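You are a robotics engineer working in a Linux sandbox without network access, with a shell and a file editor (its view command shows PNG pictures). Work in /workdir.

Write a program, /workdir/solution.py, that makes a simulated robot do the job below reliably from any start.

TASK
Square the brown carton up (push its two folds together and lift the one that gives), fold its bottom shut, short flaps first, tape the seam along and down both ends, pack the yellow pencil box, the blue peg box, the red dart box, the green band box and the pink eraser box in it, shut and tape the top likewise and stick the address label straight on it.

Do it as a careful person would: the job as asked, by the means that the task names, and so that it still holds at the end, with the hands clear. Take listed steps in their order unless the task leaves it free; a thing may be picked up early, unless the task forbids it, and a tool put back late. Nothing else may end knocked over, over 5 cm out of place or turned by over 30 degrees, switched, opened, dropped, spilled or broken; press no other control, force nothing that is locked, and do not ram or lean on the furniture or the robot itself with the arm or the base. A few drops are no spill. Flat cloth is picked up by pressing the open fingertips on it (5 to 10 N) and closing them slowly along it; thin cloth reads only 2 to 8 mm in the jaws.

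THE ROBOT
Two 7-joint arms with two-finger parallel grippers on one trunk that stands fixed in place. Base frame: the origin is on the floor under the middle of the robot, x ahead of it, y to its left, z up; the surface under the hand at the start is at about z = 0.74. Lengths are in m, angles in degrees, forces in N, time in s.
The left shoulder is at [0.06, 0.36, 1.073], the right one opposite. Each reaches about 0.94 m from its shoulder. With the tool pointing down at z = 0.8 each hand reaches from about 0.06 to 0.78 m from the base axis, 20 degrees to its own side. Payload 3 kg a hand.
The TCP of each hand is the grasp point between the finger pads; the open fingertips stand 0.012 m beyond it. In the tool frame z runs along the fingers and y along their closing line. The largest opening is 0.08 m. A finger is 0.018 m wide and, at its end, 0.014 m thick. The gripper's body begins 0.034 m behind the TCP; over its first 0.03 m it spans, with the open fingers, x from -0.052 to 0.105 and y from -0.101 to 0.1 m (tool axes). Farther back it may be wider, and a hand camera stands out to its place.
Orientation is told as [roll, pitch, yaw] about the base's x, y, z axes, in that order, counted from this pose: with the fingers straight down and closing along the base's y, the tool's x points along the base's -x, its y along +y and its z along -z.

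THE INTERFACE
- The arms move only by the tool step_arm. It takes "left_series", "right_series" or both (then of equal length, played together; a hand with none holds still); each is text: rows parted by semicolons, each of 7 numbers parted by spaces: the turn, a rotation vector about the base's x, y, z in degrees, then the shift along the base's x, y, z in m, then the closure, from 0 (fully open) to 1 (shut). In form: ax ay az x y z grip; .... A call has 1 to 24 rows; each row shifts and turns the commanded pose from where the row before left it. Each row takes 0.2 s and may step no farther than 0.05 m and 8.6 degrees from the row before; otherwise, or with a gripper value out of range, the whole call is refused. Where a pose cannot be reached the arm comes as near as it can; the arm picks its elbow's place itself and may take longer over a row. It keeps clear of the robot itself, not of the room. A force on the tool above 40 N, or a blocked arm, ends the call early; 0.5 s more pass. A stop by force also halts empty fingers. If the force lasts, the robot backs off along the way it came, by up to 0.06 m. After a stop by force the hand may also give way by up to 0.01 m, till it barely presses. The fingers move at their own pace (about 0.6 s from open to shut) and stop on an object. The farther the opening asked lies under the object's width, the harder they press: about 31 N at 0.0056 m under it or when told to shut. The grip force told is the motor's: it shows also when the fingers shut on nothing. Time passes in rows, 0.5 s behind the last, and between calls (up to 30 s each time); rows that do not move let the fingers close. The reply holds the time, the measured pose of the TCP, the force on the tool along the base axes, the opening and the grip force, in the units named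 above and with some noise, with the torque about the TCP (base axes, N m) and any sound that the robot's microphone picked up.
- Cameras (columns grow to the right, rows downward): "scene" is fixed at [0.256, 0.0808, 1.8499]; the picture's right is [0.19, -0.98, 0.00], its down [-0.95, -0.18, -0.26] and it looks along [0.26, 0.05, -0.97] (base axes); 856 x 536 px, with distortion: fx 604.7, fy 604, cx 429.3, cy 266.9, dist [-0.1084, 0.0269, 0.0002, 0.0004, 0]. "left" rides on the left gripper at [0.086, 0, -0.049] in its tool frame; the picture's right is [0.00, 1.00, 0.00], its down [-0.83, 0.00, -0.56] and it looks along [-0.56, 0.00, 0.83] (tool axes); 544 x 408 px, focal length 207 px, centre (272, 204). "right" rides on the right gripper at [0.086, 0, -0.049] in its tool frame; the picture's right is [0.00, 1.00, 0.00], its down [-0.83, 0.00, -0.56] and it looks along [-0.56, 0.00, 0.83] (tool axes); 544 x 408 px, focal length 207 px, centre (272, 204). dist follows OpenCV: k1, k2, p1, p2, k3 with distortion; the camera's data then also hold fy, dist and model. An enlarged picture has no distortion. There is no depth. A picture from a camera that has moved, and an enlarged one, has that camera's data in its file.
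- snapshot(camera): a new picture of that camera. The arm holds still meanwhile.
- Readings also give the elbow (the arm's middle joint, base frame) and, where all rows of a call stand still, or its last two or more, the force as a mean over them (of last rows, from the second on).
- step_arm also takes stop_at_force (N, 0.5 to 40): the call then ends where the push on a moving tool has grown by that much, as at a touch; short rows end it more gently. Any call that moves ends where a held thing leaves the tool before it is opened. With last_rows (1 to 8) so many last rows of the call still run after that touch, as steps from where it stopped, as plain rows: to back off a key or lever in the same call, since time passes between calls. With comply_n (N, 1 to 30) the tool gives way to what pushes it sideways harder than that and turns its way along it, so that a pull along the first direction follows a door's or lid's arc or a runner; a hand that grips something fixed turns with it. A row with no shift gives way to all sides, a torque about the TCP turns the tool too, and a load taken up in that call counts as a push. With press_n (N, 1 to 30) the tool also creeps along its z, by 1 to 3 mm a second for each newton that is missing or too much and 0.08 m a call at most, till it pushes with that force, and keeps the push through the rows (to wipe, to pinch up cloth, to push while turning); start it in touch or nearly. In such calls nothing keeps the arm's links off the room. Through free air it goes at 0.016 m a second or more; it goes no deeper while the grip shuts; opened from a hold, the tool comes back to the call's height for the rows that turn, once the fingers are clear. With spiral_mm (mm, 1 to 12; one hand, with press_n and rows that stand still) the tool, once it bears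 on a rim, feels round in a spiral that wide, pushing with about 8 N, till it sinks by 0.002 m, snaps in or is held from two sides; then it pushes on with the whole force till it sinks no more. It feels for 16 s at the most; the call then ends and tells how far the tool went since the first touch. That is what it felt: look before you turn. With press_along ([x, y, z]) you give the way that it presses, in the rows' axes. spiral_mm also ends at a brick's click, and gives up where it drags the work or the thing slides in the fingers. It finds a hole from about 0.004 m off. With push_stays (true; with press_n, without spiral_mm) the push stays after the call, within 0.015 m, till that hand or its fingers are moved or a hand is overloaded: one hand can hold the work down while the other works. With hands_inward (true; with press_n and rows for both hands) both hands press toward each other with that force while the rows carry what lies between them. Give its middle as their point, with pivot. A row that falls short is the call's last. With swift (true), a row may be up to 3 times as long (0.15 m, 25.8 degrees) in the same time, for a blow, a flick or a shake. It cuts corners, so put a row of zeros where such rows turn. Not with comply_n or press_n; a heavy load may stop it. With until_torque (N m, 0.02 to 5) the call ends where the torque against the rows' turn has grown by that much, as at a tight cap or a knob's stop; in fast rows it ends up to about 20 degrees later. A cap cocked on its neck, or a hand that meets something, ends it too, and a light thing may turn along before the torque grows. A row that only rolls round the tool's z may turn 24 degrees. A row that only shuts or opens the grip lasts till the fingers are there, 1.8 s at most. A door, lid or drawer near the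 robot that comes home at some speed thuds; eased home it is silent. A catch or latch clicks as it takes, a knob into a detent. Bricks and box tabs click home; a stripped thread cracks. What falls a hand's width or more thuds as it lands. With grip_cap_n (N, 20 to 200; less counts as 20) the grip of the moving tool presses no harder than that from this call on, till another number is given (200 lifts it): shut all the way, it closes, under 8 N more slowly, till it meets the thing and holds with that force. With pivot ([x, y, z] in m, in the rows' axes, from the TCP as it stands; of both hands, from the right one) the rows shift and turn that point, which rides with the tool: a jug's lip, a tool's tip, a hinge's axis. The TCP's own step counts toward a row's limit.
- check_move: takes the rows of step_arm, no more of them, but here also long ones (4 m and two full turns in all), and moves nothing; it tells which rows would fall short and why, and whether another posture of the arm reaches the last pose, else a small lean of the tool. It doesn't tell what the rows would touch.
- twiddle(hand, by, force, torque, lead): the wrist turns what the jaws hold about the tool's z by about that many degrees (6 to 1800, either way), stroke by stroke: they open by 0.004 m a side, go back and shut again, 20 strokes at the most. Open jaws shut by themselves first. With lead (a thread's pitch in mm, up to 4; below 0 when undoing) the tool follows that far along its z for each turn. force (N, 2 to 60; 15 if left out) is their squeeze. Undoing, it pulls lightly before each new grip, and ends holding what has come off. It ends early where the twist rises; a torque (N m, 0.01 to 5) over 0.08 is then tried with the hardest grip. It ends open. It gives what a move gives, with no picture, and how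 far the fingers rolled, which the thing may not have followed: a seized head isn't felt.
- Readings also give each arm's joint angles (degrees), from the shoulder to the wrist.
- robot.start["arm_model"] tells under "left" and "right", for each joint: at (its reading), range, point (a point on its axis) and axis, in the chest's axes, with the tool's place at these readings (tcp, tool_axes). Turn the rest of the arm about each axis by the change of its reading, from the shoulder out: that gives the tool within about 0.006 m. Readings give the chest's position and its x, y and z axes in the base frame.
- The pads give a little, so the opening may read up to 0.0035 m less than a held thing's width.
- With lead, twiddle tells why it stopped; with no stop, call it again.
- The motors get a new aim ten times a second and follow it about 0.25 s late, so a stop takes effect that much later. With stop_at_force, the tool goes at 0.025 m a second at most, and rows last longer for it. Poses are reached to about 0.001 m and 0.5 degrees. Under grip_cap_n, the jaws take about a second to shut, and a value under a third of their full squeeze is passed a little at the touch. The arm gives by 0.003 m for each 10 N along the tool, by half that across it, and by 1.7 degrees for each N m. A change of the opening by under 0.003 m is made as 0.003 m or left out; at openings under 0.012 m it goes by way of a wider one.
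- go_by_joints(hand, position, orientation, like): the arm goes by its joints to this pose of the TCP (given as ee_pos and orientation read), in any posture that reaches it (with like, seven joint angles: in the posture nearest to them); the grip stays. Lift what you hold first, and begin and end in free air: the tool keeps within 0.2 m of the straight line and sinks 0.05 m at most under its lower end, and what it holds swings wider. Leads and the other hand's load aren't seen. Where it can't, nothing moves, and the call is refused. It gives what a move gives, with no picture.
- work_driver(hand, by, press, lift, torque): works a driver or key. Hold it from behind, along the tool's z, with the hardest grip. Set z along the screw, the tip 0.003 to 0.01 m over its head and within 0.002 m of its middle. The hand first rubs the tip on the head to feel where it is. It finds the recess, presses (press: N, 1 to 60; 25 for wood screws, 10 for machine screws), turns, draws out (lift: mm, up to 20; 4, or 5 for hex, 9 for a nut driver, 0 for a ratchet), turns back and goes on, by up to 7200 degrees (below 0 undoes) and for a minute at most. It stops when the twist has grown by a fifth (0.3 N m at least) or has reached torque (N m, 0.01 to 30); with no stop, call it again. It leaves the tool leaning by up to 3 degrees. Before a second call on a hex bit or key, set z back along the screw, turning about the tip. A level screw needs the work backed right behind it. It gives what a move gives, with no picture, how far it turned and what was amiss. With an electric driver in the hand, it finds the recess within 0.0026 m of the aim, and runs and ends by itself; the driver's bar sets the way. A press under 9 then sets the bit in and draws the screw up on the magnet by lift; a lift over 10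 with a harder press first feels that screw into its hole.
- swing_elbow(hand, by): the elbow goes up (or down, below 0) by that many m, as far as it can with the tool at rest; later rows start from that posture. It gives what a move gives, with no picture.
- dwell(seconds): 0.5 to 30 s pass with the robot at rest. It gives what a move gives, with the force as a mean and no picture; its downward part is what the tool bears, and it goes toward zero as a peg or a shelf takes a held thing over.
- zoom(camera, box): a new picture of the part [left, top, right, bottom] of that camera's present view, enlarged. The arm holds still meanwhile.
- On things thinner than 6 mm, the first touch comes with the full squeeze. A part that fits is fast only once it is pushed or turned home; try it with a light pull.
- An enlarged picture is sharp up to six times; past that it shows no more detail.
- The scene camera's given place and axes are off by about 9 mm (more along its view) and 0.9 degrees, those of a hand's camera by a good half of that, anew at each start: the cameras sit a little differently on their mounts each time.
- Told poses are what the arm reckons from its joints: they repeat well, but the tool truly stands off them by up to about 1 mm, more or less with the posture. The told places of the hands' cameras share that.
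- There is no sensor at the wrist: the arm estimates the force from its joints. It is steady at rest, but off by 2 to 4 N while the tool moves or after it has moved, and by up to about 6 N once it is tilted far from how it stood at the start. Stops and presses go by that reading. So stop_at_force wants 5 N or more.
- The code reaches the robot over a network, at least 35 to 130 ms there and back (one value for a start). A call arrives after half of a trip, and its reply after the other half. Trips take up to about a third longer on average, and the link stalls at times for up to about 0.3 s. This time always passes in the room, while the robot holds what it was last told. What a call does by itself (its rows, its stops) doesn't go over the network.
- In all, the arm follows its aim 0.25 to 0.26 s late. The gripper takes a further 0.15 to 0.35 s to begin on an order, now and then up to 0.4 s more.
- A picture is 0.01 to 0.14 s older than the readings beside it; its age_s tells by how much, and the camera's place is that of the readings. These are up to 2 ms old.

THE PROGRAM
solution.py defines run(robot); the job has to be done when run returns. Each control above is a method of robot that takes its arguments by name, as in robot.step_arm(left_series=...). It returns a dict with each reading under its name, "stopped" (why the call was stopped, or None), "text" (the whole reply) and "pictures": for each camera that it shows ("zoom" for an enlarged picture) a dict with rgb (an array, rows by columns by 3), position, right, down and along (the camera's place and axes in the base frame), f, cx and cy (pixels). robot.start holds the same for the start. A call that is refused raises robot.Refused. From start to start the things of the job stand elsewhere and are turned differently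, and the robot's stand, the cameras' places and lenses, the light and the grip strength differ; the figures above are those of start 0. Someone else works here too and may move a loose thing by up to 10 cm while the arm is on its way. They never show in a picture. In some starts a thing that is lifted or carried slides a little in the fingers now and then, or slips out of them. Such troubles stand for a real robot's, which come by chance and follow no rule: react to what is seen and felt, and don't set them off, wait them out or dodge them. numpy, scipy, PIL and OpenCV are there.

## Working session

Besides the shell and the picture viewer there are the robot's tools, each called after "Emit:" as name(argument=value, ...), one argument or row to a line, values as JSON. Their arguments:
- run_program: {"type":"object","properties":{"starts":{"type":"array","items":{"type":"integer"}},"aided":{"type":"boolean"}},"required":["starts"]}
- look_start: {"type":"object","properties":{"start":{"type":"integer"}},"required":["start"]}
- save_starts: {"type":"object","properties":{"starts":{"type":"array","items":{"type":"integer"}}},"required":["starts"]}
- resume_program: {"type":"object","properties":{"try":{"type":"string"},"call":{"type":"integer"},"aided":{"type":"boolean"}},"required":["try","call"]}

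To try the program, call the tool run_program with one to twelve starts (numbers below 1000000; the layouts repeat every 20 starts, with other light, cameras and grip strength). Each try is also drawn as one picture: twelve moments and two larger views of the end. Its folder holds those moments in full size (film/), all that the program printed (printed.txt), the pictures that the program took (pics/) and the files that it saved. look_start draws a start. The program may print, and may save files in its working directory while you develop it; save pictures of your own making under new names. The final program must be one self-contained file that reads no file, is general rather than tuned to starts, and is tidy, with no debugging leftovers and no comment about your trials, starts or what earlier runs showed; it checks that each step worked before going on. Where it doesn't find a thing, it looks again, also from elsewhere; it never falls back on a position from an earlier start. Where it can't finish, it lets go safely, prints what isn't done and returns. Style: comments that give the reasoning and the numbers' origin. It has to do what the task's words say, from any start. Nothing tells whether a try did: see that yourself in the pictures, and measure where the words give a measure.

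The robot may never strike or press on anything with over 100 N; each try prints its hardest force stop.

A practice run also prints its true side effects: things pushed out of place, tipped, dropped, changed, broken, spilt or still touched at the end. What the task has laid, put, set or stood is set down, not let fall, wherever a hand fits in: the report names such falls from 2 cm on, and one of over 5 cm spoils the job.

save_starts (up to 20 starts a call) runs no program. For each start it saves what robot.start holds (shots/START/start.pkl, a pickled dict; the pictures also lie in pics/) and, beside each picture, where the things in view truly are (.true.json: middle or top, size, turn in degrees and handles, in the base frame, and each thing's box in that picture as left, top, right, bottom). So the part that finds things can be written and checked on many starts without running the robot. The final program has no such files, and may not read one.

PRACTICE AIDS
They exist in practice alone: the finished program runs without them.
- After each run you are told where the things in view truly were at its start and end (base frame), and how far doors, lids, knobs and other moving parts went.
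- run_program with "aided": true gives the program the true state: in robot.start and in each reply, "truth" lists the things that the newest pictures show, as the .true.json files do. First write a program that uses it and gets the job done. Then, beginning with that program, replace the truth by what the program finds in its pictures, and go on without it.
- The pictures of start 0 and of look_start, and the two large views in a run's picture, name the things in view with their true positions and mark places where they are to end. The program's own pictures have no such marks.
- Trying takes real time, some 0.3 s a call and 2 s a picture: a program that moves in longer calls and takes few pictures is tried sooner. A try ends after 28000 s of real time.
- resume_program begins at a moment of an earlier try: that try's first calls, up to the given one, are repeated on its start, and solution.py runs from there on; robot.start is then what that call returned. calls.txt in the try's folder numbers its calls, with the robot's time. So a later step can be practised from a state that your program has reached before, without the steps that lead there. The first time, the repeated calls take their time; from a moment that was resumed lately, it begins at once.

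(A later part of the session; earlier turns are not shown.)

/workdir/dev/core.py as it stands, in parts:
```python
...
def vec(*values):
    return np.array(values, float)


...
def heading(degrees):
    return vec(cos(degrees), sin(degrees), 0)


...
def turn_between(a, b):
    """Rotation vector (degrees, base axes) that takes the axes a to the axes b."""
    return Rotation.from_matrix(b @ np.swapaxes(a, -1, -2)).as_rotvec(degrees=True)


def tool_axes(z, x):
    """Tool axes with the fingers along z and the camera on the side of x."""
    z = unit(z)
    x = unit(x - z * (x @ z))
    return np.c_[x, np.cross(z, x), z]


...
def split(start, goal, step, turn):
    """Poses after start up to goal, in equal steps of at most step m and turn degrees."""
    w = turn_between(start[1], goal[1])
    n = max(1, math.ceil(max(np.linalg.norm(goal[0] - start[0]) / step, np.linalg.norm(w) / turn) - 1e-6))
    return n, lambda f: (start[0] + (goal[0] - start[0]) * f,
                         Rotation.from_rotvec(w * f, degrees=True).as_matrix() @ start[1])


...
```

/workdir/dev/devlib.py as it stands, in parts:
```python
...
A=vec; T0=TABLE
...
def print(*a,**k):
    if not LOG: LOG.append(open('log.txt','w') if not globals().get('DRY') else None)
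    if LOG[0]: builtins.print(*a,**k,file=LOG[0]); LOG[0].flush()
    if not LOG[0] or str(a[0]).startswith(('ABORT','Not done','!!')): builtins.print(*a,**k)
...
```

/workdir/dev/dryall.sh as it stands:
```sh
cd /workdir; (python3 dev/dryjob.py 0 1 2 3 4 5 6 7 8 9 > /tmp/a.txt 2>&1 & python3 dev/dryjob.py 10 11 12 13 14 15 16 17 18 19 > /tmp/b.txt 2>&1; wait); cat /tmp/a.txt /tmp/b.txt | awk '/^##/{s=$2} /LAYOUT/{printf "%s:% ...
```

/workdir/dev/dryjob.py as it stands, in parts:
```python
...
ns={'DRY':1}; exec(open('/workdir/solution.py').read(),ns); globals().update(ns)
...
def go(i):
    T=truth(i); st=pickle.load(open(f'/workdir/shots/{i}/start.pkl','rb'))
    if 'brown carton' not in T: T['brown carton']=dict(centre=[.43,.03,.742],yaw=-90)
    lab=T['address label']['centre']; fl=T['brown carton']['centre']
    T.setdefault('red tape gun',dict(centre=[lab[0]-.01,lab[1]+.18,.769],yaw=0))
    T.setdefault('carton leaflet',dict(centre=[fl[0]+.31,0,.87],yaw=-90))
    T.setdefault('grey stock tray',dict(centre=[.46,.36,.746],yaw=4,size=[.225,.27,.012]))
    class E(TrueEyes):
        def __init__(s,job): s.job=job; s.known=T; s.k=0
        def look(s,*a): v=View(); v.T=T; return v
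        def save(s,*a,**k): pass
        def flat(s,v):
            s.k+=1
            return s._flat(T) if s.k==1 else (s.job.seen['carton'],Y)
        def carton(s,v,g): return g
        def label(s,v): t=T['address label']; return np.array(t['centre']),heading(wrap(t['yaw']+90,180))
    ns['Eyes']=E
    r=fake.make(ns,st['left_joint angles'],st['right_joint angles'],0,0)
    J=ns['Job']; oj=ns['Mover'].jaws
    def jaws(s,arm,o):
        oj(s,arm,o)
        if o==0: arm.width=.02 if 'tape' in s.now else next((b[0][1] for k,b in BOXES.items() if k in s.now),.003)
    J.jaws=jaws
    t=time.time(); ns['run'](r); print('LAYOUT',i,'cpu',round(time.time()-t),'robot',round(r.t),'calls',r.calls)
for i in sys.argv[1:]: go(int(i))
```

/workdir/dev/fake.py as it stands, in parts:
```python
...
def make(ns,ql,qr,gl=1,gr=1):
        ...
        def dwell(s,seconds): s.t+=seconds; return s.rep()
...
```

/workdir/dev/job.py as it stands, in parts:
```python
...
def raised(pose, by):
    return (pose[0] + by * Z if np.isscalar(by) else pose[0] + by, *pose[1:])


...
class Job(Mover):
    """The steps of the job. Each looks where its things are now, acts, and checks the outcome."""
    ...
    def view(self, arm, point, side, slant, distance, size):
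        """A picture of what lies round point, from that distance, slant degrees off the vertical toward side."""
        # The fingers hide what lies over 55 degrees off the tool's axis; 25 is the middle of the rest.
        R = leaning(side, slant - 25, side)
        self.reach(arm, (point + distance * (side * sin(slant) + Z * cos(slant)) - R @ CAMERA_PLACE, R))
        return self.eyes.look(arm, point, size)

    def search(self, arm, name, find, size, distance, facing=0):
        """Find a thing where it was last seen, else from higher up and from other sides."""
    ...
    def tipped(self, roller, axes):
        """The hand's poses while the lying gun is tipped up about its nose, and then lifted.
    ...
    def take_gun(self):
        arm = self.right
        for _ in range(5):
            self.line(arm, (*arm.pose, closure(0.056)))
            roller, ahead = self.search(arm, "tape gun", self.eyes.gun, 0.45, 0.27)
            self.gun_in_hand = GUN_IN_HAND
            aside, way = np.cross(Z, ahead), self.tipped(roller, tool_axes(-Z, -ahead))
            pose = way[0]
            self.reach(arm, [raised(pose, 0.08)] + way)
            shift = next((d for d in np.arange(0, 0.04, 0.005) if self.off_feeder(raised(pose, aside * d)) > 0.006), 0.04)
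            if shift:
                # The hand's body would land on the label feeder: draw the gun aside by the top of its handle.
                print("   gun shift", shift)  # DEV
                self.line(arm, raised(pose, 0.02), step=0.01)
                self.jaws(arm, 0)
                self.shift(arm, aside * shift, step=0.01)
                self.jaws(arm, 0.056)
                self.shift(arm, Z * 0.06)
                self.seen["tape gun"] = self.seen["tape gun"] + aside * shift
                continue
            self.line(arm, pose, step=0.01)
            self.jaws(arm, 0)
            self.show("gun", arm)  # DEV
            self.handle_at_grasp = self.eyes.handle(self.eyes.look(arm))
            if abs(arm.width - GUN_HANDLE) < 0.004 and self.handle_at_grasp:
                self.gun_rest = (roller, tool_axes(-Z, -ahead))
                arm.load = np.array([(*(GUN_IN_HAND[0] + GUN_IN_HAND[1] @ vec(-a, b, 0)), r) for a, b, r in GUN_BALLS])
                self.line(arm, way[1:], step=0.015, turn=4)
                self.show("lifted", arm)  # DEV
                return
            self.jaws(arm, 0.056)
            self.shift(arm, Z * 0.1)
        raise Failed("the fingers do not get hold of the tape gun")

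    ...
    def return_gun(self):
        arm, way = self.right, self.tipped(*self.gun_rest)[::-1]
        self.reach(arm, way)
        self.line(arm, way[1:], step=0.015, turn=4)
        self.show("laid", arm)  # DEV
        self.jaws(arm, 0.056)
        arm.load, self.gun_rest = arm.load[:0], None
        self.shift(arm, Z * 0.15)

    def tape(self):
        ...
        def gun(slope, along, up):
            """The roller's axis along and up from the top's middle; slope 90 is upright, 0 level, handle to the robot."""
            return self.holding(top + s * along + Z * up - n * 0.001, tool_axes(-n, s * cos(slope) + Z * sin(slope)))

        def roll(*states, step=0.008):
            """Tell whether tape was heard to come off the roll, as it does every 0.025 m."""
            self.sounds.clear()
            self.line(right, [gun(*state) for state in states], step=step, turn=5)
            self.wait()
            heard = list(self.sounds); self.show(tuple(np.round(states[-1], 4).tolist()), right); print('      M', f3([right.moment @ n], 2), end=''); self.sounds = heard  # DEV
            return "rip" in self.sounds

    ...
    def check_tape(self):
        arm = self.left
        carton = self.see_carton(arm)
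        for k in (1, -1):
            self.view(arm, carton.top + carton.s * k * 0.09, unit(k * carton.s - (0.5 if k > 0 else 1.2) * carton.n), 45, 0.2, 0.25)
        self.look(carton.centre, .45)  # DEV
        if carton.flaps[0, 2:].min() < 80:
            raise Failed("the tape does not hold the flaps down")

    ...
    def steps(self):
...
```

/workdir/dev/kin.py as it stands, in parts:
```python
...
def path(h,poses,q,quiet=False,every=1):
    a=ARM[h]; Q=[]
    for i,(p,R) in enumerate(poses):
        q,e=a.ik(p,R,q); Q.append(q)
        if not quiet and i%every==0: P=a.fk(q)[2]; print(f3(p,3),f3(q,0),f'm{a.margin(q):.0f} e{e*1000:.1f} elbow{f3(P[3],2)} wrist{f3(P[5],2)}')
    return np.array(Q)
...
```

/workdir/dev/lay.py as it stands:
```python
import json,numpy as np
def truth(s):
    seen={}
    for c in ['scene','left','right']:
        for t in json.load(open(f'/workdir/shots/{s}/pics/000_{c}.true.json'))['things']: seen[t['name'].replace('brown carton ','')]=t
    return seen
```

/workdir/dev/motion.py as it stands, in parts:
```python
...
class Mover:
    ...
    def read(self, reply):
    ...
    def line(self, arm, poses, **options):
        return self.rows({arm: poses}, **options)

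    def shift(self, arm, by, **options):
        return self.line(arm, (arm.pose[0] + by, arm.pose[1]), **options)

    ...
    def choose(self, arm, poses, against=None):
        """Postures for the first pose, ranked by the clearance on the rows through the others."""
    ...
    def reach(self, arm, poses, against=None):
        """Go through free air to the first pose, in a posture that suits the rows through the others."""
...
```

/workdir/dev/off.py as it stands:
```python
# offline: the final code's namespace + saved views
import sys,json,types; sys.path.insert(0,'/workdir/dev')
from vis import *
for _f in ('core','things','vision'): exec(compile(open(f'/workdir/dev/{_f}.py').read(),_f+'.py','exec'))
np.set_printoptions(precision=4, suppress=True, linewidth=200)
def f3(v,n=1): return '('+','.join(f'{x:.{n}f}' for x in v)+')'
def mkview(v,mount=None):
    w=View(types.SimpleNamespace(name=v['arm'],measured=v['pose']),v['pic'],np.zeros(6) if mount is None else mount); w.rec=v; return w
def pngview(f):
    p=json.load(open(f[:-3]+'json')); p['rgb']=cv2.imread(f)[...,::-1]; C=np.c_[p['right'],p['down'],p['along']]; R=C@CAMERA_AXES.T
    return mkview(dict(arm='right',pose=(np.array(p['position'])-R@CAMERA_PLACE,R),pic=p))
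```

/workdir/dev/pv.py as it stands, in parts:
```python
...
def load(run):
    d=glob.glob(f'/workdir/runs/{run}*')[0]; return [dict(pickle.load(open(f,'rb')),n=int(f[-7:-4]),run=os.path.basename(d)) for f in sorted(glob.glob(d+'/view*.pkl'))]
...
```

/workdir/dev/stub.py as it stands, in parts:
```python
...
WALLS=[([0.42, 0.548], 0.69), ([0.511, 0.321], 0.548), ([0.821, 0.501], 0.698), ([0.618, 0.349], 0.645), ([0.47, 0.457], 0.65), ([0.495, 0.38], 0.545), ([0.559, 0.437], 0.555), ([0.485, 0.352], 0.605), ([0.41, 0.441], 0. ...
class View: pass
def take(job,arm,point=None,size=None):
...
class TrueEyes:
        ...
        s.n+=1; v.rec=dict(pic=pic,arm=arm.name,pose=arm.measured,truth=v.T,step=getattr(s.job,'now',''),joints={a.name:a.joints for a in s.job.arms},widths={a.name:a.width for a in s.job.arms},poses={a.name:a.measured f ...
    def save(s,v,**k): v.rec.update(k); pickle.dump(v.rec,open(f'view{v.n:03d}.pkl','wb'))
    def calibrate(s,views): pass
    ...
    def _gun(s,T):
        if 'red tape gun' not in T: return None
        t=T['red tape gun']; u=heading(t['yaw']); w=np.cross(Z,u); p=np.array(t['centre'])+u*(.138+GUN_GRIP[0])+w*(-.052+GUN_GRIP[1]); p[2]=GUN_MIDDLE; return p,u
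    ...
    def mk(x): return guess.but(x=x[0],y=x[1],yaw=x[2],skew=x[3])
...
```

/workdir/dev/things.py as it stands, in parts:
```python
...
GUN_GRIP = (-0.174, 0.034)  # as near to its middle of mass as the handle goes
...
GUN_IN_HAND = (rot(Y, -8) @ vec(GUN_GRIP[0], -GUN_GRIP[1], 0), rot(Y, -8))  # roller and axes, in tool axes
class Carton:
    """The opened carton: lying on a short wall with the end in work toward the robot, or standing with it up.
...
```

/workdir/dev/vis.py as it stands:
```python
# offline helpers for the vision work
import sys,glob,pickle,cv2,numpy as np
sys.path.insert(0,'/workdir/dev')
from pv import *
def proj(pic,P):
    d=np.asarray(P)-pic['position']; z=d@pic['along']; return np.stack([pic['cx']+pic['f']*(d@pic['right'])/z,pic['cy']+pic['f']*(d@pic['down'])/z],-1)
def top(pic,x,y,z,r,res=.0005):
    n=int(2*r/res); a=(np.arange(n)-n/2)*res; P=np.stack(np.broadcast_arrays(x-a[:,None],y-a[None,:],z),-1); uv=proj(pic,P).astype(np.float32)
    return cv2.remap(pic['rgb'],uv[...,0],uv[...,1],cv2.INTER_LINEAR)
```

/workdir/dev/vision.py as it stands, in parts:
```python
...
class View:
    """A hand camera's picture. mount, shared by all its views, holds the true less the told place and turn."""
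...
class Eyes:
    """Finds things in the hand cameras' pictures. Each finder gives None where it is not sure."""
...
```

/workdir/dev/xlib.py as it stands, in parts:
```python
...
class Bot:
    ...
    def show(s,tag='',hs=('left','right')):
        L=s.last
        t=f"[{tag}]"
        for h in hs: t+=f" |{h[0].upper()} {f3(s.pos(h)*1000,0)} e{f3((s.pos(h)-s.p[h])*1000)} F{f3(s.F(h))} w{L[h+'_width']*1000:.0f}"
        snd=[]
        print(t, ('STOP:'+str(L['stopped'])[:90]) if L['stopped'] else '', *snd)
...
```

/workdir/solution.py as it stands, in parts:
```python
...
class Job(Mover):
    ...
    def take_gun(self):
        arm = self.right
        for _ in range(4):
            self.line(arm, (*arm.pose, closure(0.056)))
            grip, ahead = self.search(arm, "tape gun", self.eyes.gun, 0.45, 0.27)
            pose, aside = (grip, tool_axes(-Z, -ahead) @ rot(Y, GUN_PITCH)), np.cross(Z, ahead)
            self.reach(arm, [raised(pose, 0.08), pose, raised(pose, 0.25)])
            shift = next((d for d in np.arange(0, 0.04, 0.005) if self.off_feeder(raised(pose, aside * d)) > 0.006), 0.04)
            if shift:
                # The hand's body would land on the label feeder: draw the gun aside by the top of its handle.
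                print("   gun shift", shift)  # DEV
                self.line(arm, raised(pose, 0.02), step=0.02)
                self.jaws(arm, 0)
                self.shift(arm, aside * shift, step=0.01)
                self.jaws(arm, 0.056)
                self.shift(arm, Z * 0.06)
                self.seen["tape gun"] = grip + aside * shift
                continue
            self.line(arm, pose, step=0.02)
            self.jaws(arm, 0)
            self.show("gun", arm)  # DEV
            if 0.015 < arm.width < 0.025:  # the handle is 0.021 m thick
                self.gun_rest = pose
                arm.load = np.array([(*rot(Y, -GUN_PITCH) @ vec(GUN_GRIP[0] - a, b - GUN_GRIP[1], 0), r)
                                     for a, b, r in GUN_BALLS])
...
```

```bash
cd /workdir; python3 - <<'E'
s=open('dev/job.py').read()
s=s.replace('''            roller, ahead = self.search(arm, "tape gun", self.eyes.gun, 0.45, 0.27)
            self.gun_in_hand = GUN_IN_HAND
            aside, way = np.cross(Z, ahead), self.tipped(roller, tool_axes(-Z, -ahead))
''','''            grip, ahead = self.search(arm, "tape gun", self.eyes.gun, 0.45, 0.27)
            self.gun_in_hand, aside = GUN_IN_HAND, np.cross(Z, ahead)
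            rest = (grip - ahead * GUN_GRIP[0] - aside * GUN_GRIP[1], tool_axes(-Z, -ahead))
            way = self.tipped(*rest)
''').replace('''self.seen["tape gun"] = self.seen["tape gun"] + aside * shift''','''self.seen["tape gun"] = grip + aside * shift''').replace("self.gun_rest = (roller, tool_axes(-Z, -ahead))","self.gun_rest = rest")
s=s.replace('''        self.view(arm, carton.top + carton.s * k * 0.09''','''        self.view(arm, carton.top + carton.s * k * 0.09''')
open('dev/job.py','w').write(s)
s=open('dev/stub.py').read()
a=s.index("class View: pass"); b=s.index("    def save(s,v")
s=s[:a]+'''class Tap:
    """keeps the last picture reply"""
    def __init__(s,robot): s.robot=robot
    def snapshot(s,**k): s.last=s.robot.snapshot(**k); return s.last
    def zoom(s,**k): s.last=s.robot.zoom(**k); return s.last
RealEyes=Eyes
class TrueEyes(RealEyes):
    def __init__(s,robot):
        super().__init__(Tap(robot)); s.n=0; s.known={t['name'].replace('brown carton ',''):t for t in robot.start.get('truth',[])}
    def look(s,arm,point=None,size=None):
        v=super().look(arm,point,size); r=s.robot.last; pic=r['pictures'].get('zoom') or r['pictures'][arm.name]; v.T={t['name'].replace('brown carton ',''):t for t in r.get('truth',[])}; s.known.update(v.T)
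        s.n+=1; v.rec=dict(pic=pic,arm=arm.name,pose=arm.measured,truth=v.T,step=getattr(s.job,'now',''),joints={a.name:a.joints for a in s.job.arms},widths={a.name:a.width for a in s.job.arms},poses={a.name:a.measured for a in s.job.arms},mount=v.mount.copy()); v.n=s.n; s.save(v); return v
    def handle(s,v): o=super().handle(v); s.save(v,kind='handle',answer=o); return o
'''+s[b:]
open('dev/stub.py','w').write(s)
s=open('dev/dryjob.py').read()
s=s.replace("def __init__(s,job): s.job=job; s.known=T; s.k=0","def __init__(s,r): s.known=T; s.k=0\n        def handle(s,v): return vec(0,0,0),np.eye(3)").replace("v=View(); v.T=T","v=lambda:0; v.T=T")
s=s.replace("    J.jaws=jaws\n","""    J.jaws=jaws
    def wait(s,seconds=.5):
        ow(s,seconds); s.sounds+=['rip','snap']
        if 'tape' in s.now and s.gun_rest:
            ro=s.right.pose[0]+s.right.pose[1]@s.gun_in_hand[0]-s.carton.top
            s.right.moment=s.carton.n*(ro@s.carton.s>-.12); s.right.force=Z*8*(ro[2]>0)
    ow=ns['Mover'].wait; J.wait=wait
""")
open('dev/dryjob.py','w').write(s)
E
cat > dev/mk.sh <<'G'
#!/bin/bash
# development build: stdin may override things (LAST, def setup(job) -> index of first step); STATE=run:step resumes from a saved state
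cd /workdir; { cat dev/core.py dev/motion.py dev/things.py dev/vision.py dev/devlib.py dev/stub.py dev/job.py; echo; echo 'Eyes=TrueEyes; LAST=99
def setup(j): return 0'
if [ -n "$STATE" ]; then python3 dev/state.py $STATE; fi
cat -; cat <<'F'
def run(robot):
    j=Job(robot); j.eyes.job=j; k=setup(j)
    for i,(name,step) in enumerate(j.steps()):
        if i<k or i>LAST: continue
        j.now=name; t=robot.dwell(seconds=.5)['time']; print('##',i,name,f"t={t:.0f}")
        if not globals().get('DRY'): pickle.dump(dump_state(j,t),open(f'state{i}.pkl','wb'))
        try: step()
        except Failed as e: print('ABORT',e); j.show(); j.q(); j.look(A(.48,0,.85),.9); return
F
} > solution.py
G
cat >> dev/devlib.py <<'E'
def dump_state(j,t):
    d={k:v for k,v in vars(j).items() if k not in('robot','eyes','left','right','arms','carton','cam','truth')}
    return dict(t=t,job=d,carton=j.carton and vars(j.carton),arms=[(a.pose,a.grip,a.load) for a in j.arms],eyes={k:v for k,v in vars(j.eyes).items() if k not in('robot','job')})
def load_state(j,s):
    vars(j).update(s['job']); vars(j.eyes).update(s['eyes'])
    if s['carton']: j.carton=Carton(**{k:s['carton'][k] for k in("x", "y", "yaw", "skew", "lying", "flaps")})
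    for a,v in zip(j.arms,s['arms']): a.pose,a.grip,a.load=v
E
cat > dev/state.py <<'E'
import sys,pickle,glob,re
run,step=sys.argv[1].split(':'); d=glob.glob(f'/workdir/runs/{run}')[0]; b=open(f'{d}/state{step}.pkl','rb').read(); t=pickle.loads(b)['t']
c=min((l.split() for l in open(d+'/calls.txt') if 'dwell' in l),key=lambda l:abs(float(l[1])-t))
print(f'def setup(j): load_state(j,pickle.loads({b!r})); return {step}'); print('resume',run,'call',c[0],file=sys.stderr)
E
dev/mk.sh </dev/null; time bash dev/dryall.sh;  python3 - <<'E'
exec(open('/workdir/dev/off.py').read())
e=Eyes(None)
for f in sorted(glob.glob('runs/076_start11/pics/*right.png'))[::2]:
    o=e.handle(pngview(f)); print(f[-13:-10],o and (f3(o[0]*1e3),f3(turn_between(np.eye(3),o[1]))))
E
```

```text
4: ABORT the fingers do not get hold of the tape gun
0:3/188 
4: ABORT the fingers do not get hold of the tape gun
1:3/199 2:5/558 
4: ABORT the fingers do not get hold of the tape gun
3:2/187 
4: ABORT the fingers do not get hold of the tape gun
4:2/188 
4: ABORT the fingers do not get hold of the tape gun
5:2/196 
4: ABORT the fingers do not get hold of the tape gun
6:2/195 
4: ABORT the fingers do not get hold of the tape gun
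7:2/190 
4: ABORT the fingers do not get hold of the tape gun
8:2/189 
4: ABORT the fingers do not get hold of the tape gun
9:2/192 
4: ABORT the fingers do not get hold of the tape gun
10:2/192 
4: ABORT the fingers do not get hold of the tape gun
11:2/195 
4: ABORT the fingers do not get hold of the tape gun
12:2/197 13:5/555 
4: ABORT the fingers do not get hold of the tape gun
14:2/189 15:4/559 
4: ABORT the fingers do not get hold of the tape gun
16:2/196 
4:       M (1.00)      M (1.00)      M (1.00)      M (1.00)      M (1.00)      M (1.00)  !audit right lim/wall/free/own/oth

5: ABORT the right arm finds no clear way to [ 0.43 -0.08  0.97]
17:3/234 
4: ABORT the fingers do not get hold of the tape gun
18:2/190 
4: ABORT the fingers do not get hold of the tape gun
19:2/187 
145 ('(-1.0,0.0,-22.3)', '(0.0,-9.3,0.0)')
152 ('(-2.9,0.0,-20.9)', '(0.0,-3.3,0.0)')
159 ('(-2.7,0.0,-20.9)', '(0.0,-3.9,0.0)')
165 ('(-2.8,0.0,-20.9)', '(0.0,-4.0,0.0)')
172 ('(-5.6,0.0,-20.0)', '(0.0,-2.6,0.0)')
179 ('(-6.7,0.0,-19.3)', '(0.0,-1.4,0.0)')
185 ('(-6.2,0.0,-19.2)', '(0.0,-0.7,0.0)')
192 None
real	0m26.842s
user	0m49.727s
sys	0m2.067s
```

```bash
cd /workdir; python3 - <<'E'
s=open('dev/dryjob.py').read()
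s=s.replace("        def carton(s,v,g)","        def gun(s,v): return s.job.seen['tape gun'],s._gun(T)[1]\n        def carton(s,v,g)")
open('dev/dryjob.py','w').write(s)
s=open('dev/job.py').read()
s=s.replace("""self.show(tuple(np.round(states[-1], 4).tolist()), right); print('      M', f3([right.moment @ n], 2), end=''); self.sounds = heard  # DEV""","""self.show(f3(np.array(states[-1]) * (1, 1e3, 1e3)) + f' M {right.moment @ n:.2f}', right); self.sounds = heard  # DEV""")
open('dev/job.py','w').write(s)
E
dev/mk.sh </dev/null; bash dev/dryall.sh; grep -h "!plan" /tmp/a.txt /tmp/b.txt | awk '{print $2,$3}' | sort | uniq -c;  grep -h "!plan.*\(gun\|turn_over\)" /tmp/a.txt /tmp/b.txt | head -12
```

```text
0:7/556 1:5/572 
13:   !audit left lim/wall/free/own/other (3.04,9.01,3.03,8.53,-0.03) (0.466,0.029,0.869) (33,25,1,113,15,66,-109)
2:5/558 3:8/567 4:7/567 5:5/591 
13:   !audit left lim/wall/free/own/other (3.04,3.29,3.03,8.53,-0.03) (0.466,0.029,0.869) (33,25,1,113,15,66,-109)
6:6/562 7:6/565 8:6/557 9:5/566 10:6/594 
13:   !audit left lim/wall/free/own/other (2.76,3.08,3.03,8.30,-0.03) (0.436,0.029,0.869) (36,22,0,119,17,64,-109)
11:7/579 
13:   !audit left lim/wall/free/own/other (2.98,2.70,3.03,8.49,-0.03) (0.460,0.029,0.869) (34,25,1,114,15,66,-109)
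12:6/569 
13:   !audit left lim/wall/free/own/other (2.92,3.04,3.03,8.44,-0.03) (0.453,0.029,0.869) (34,24,1,116,16,65,-109)
13:5/555 
13:   !audit left lim/wall/free/own/other (3.04,3.09,3.03,8.53,-0.03) (0.466,0.029,0.869) (33,25,1,113,15,66,-109)
14:6/569 15:5/559 
13:   !audit left lim/wall/free/own/other (3.04,4.53,3.03,8.53,-0.03) (0.466,0.029,0.869) (33,25,1,113,15,66,-109)
16:5/559 
4:   !audit right lim/wall/free/own/other (-2.24,21.27,2.05,-1.68,5.79) (0.407,-0.317,0.918) (-98,-73,97,184,-118,-78,138)

5: ABORT the right arm finds no clear way to [ 0.43 -0.08  0.97]
17:3/234 18:6/564 
13:   !audit left lim/wall/free/own/other (3.04,6.69,3.03,8.53,-0.03) (0.466,0.029,0.869) (33,25,1,113,15,66,-109)
19:5/562 
      1 left label
      2 left reach_box
      4 left view
     20 right fold_right_flap
      1 right label
      4 right return_gun
      3 right take_gun
     39 right tape
  !plan right take_gun (0.82,31.84,0.34,5.49,4.66) (0.2,0.1,0.7,0.0,0.0) (-86,80,86,138,-80,85,51) -> (-50,78,78,85,-46,124,40)
  !plan right take_gun (1.02,31.64,0.34,5.48,4.55) (0.2,0.1,0.7,0.0,0.0) (-85,76,85,139,-78,81,51) -> (-49,76,76,85,-44,122,39)
  !plan right return_gun (0.51,21.55,0.34,5.83,5.63) (1.0,1.0,0.3,1.0,1.0) (52,76,-88,81,43,135,-43) -> (52,83,-83,84,51,128,-40)
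  !plan right take_gun (1.02,31.64,0.34,5.48,5.18) (0.2,0.1,0.7,0.0,0.0) (-85,76,85,139,-78,81,51) -> (-49,76,76,85,-44,122,39)
  !plan right return_gun (0.51,21.55,0.34,5.83,5.46) (1.0,1.0,0.3,1.0,0.6) (52,76,-88,81,43,135,-43) -> (52,83,-83,84,51,128,-40)
  !plan right return_gun (1.49,29.44,0.84,6.74,5.90) (0.0,0.0,0.3,0.0,0.0) (4,63,19,36,0,134,21) -> (3,65,18,46,-1,121,19)
  !plan right return_gun (1.49,29.44,0.84,6.74,5.42) (0.0,0.0,0.3,0.0,0.2) (4,63,19,36,0,134,21) -> (3,65,18,46,-1,121,19)
```

```bash
cd /workdir; cat > /tmp/t.py <<'E'
import sys; sys.argv=sys.argv[:1]
exec(open('/workdir/dev/dryjob.py').read())
st=pickle.load(open(f'/workdir/shots/8/start.pkl','rb'))
r=fake.make(ns,[34,-1,5,149,-18,23,54],[-11,-27,2,145,1,63,17],0,0); j=Job(r); j.wall=.55; j.leaflet=.9; j.gun_in_hand=GUN_IN_HAND
for x in (.33,.4,.47,.55,.62):
  for y in (-.17,-.26,-.36):
    o=[]
    for yaw in (-8,8):
        a=heading(yaw); rest=(vec(x,y,.768)-a*GUN_GRIP[0]-np.cross(Z,a)*GUN_GRIP[1],tool_axes(-Z,-a)); w=j.tipped(*rest)
        for ww in ([raised(w[0],.08)]+w,w[::-1]):
            q,c=j.choose(j.right,ww); o.append(f'{c[0]:.1f}'+f3(q[0],0))
    print(x,y,*o[:2],o[2][:3],o[3][:3])
E
python3 /tmp/t.py; python3 - <<'E'
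import sys; sys.path.insert(0,'/workdir/dev')
from lay import truth
print([(i,truth(i)['red tape gun']['centre'][:2],truth(i)['red tape gun']['yaw']) for i in range(20) if 'red tape gun' in truth(i)])
E
```

```text
0.33 -0.17 0.5(31,-5,4,165,13,27,31) 0.7(31,9,-15,122,21,99,17) -0. -0.
0.33 -0.26 0.1(16,-11,4,171,10,27,19) 0.3(12,6,-5,126,13,100,11) 0.1 0.7
0.33 -0.36 0.0(-15,-14,18,174,12,28,-1) 0.1(-2,6,-2,126,3,101,3) 0.3 0.5
0.4 -0.17 0.5(15,3,13,154,8,30,29) 1.0(-17,23,35,108,11,101,27) 0.4 0.8
0.4 -0.26 0.7(-9,-1,25,160,8,29,17) 0.8(9,17,-3,110,12,105,11) 0.7 0.8
0.4 -0.36 0.6(-10,-3,10,162,3,29,5) 0.7(0,17,-4,111,4,106,3) 0.6 0.7
0.47 -0.17 1.1(-11,13,33,142,-5,34,35) 1.1(-15,36,35,89,5,108,31) 0.9 1.1
0.47 -0.26 1.1(11,7,2,147,5,33,17) 1.1(3,29,3,92,11,111,13) 1.1 1.1
0.47 -0.36 1.1(-7,6,7,149,1,33,7) 1.1(-5,28,2,92,4,112,5) 1.1 1.1
0.55 -0.17 0.9(7,21,14,127,-2,40,29) 0.9(3,51,15,57,10,122,27) 0.5 0.4
0.55 -0.26 0.9(13,17,-2,132,5,39,15) 0.9(3,46,3,63,11,123,15) 0.8 0.8
0.55 -0.36 0.9(-2,16,2,134,1,38,7) 0.9(-5,46,3,63,3,124,7) 0.9 0.9
[(2, [0.589, -0.155], 2.0), (6, [0.558, -0.328], 8.0), (11, [0.493, -0.31], -1.0), (13, [0.564, -0.296], -8.0), (15, [0.516, -0.241], -3.0), (17, [0.445, -0.305], -9.0), (18, [0.469, -0.3], -1.0)]Traceback (most recent call last):
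  File "/tmp/t.py", line 11, in <module>
    q,c=j.choose(j.right,ww); o.append(f'{c[0]:.1f}'+f3(q[0],0))
                                          ~^^^
IndexError: index 0 is out of bounds for axis 0 with size 0
```

```bash
cd /workdir; python3 - <<'E'
s=open('dev/job.py').read()
s=s.replace('''        self.reach(arm, way)
        self.line(arm, way[1:], step=0.015, turn=4)
        self.show("laid", arm)  # DEV
        self.jaws(arm, 0.056)
        arm.load, self.gun_rest = arm.load[:0], None
        self.shift(arm, Z * 0.15)''','''        self.reach(arm, way + [raised(way[-1], 0.09)])
        self.line(arm, way[1:], step=0.015, turn=4)
        self.show("laid", arm)  # DEV
        self.jaws(arm, 0.056)
        arm.load, self.gun_rest = arm.load[:0], None
        self.shift(arm, Z * 0.09)''')
open('dev/job.py','w').write(s)
E
dev/mk.sh </dev/null; bash dev/dryall.sh | grep -v "^13:\|^$"; echo
```

```text
0:7/556 1:7/571 
2:7/557 3:7/566 4:6/566 5:5/591 
6:5/561 7:5/564 8:5/556 9:7/565 10:5/590 
11:6/578 
12:6/568 
14:5/568 15:6/559 
16:5/559 17:5/571 18:6/563 
19:6/561 
```

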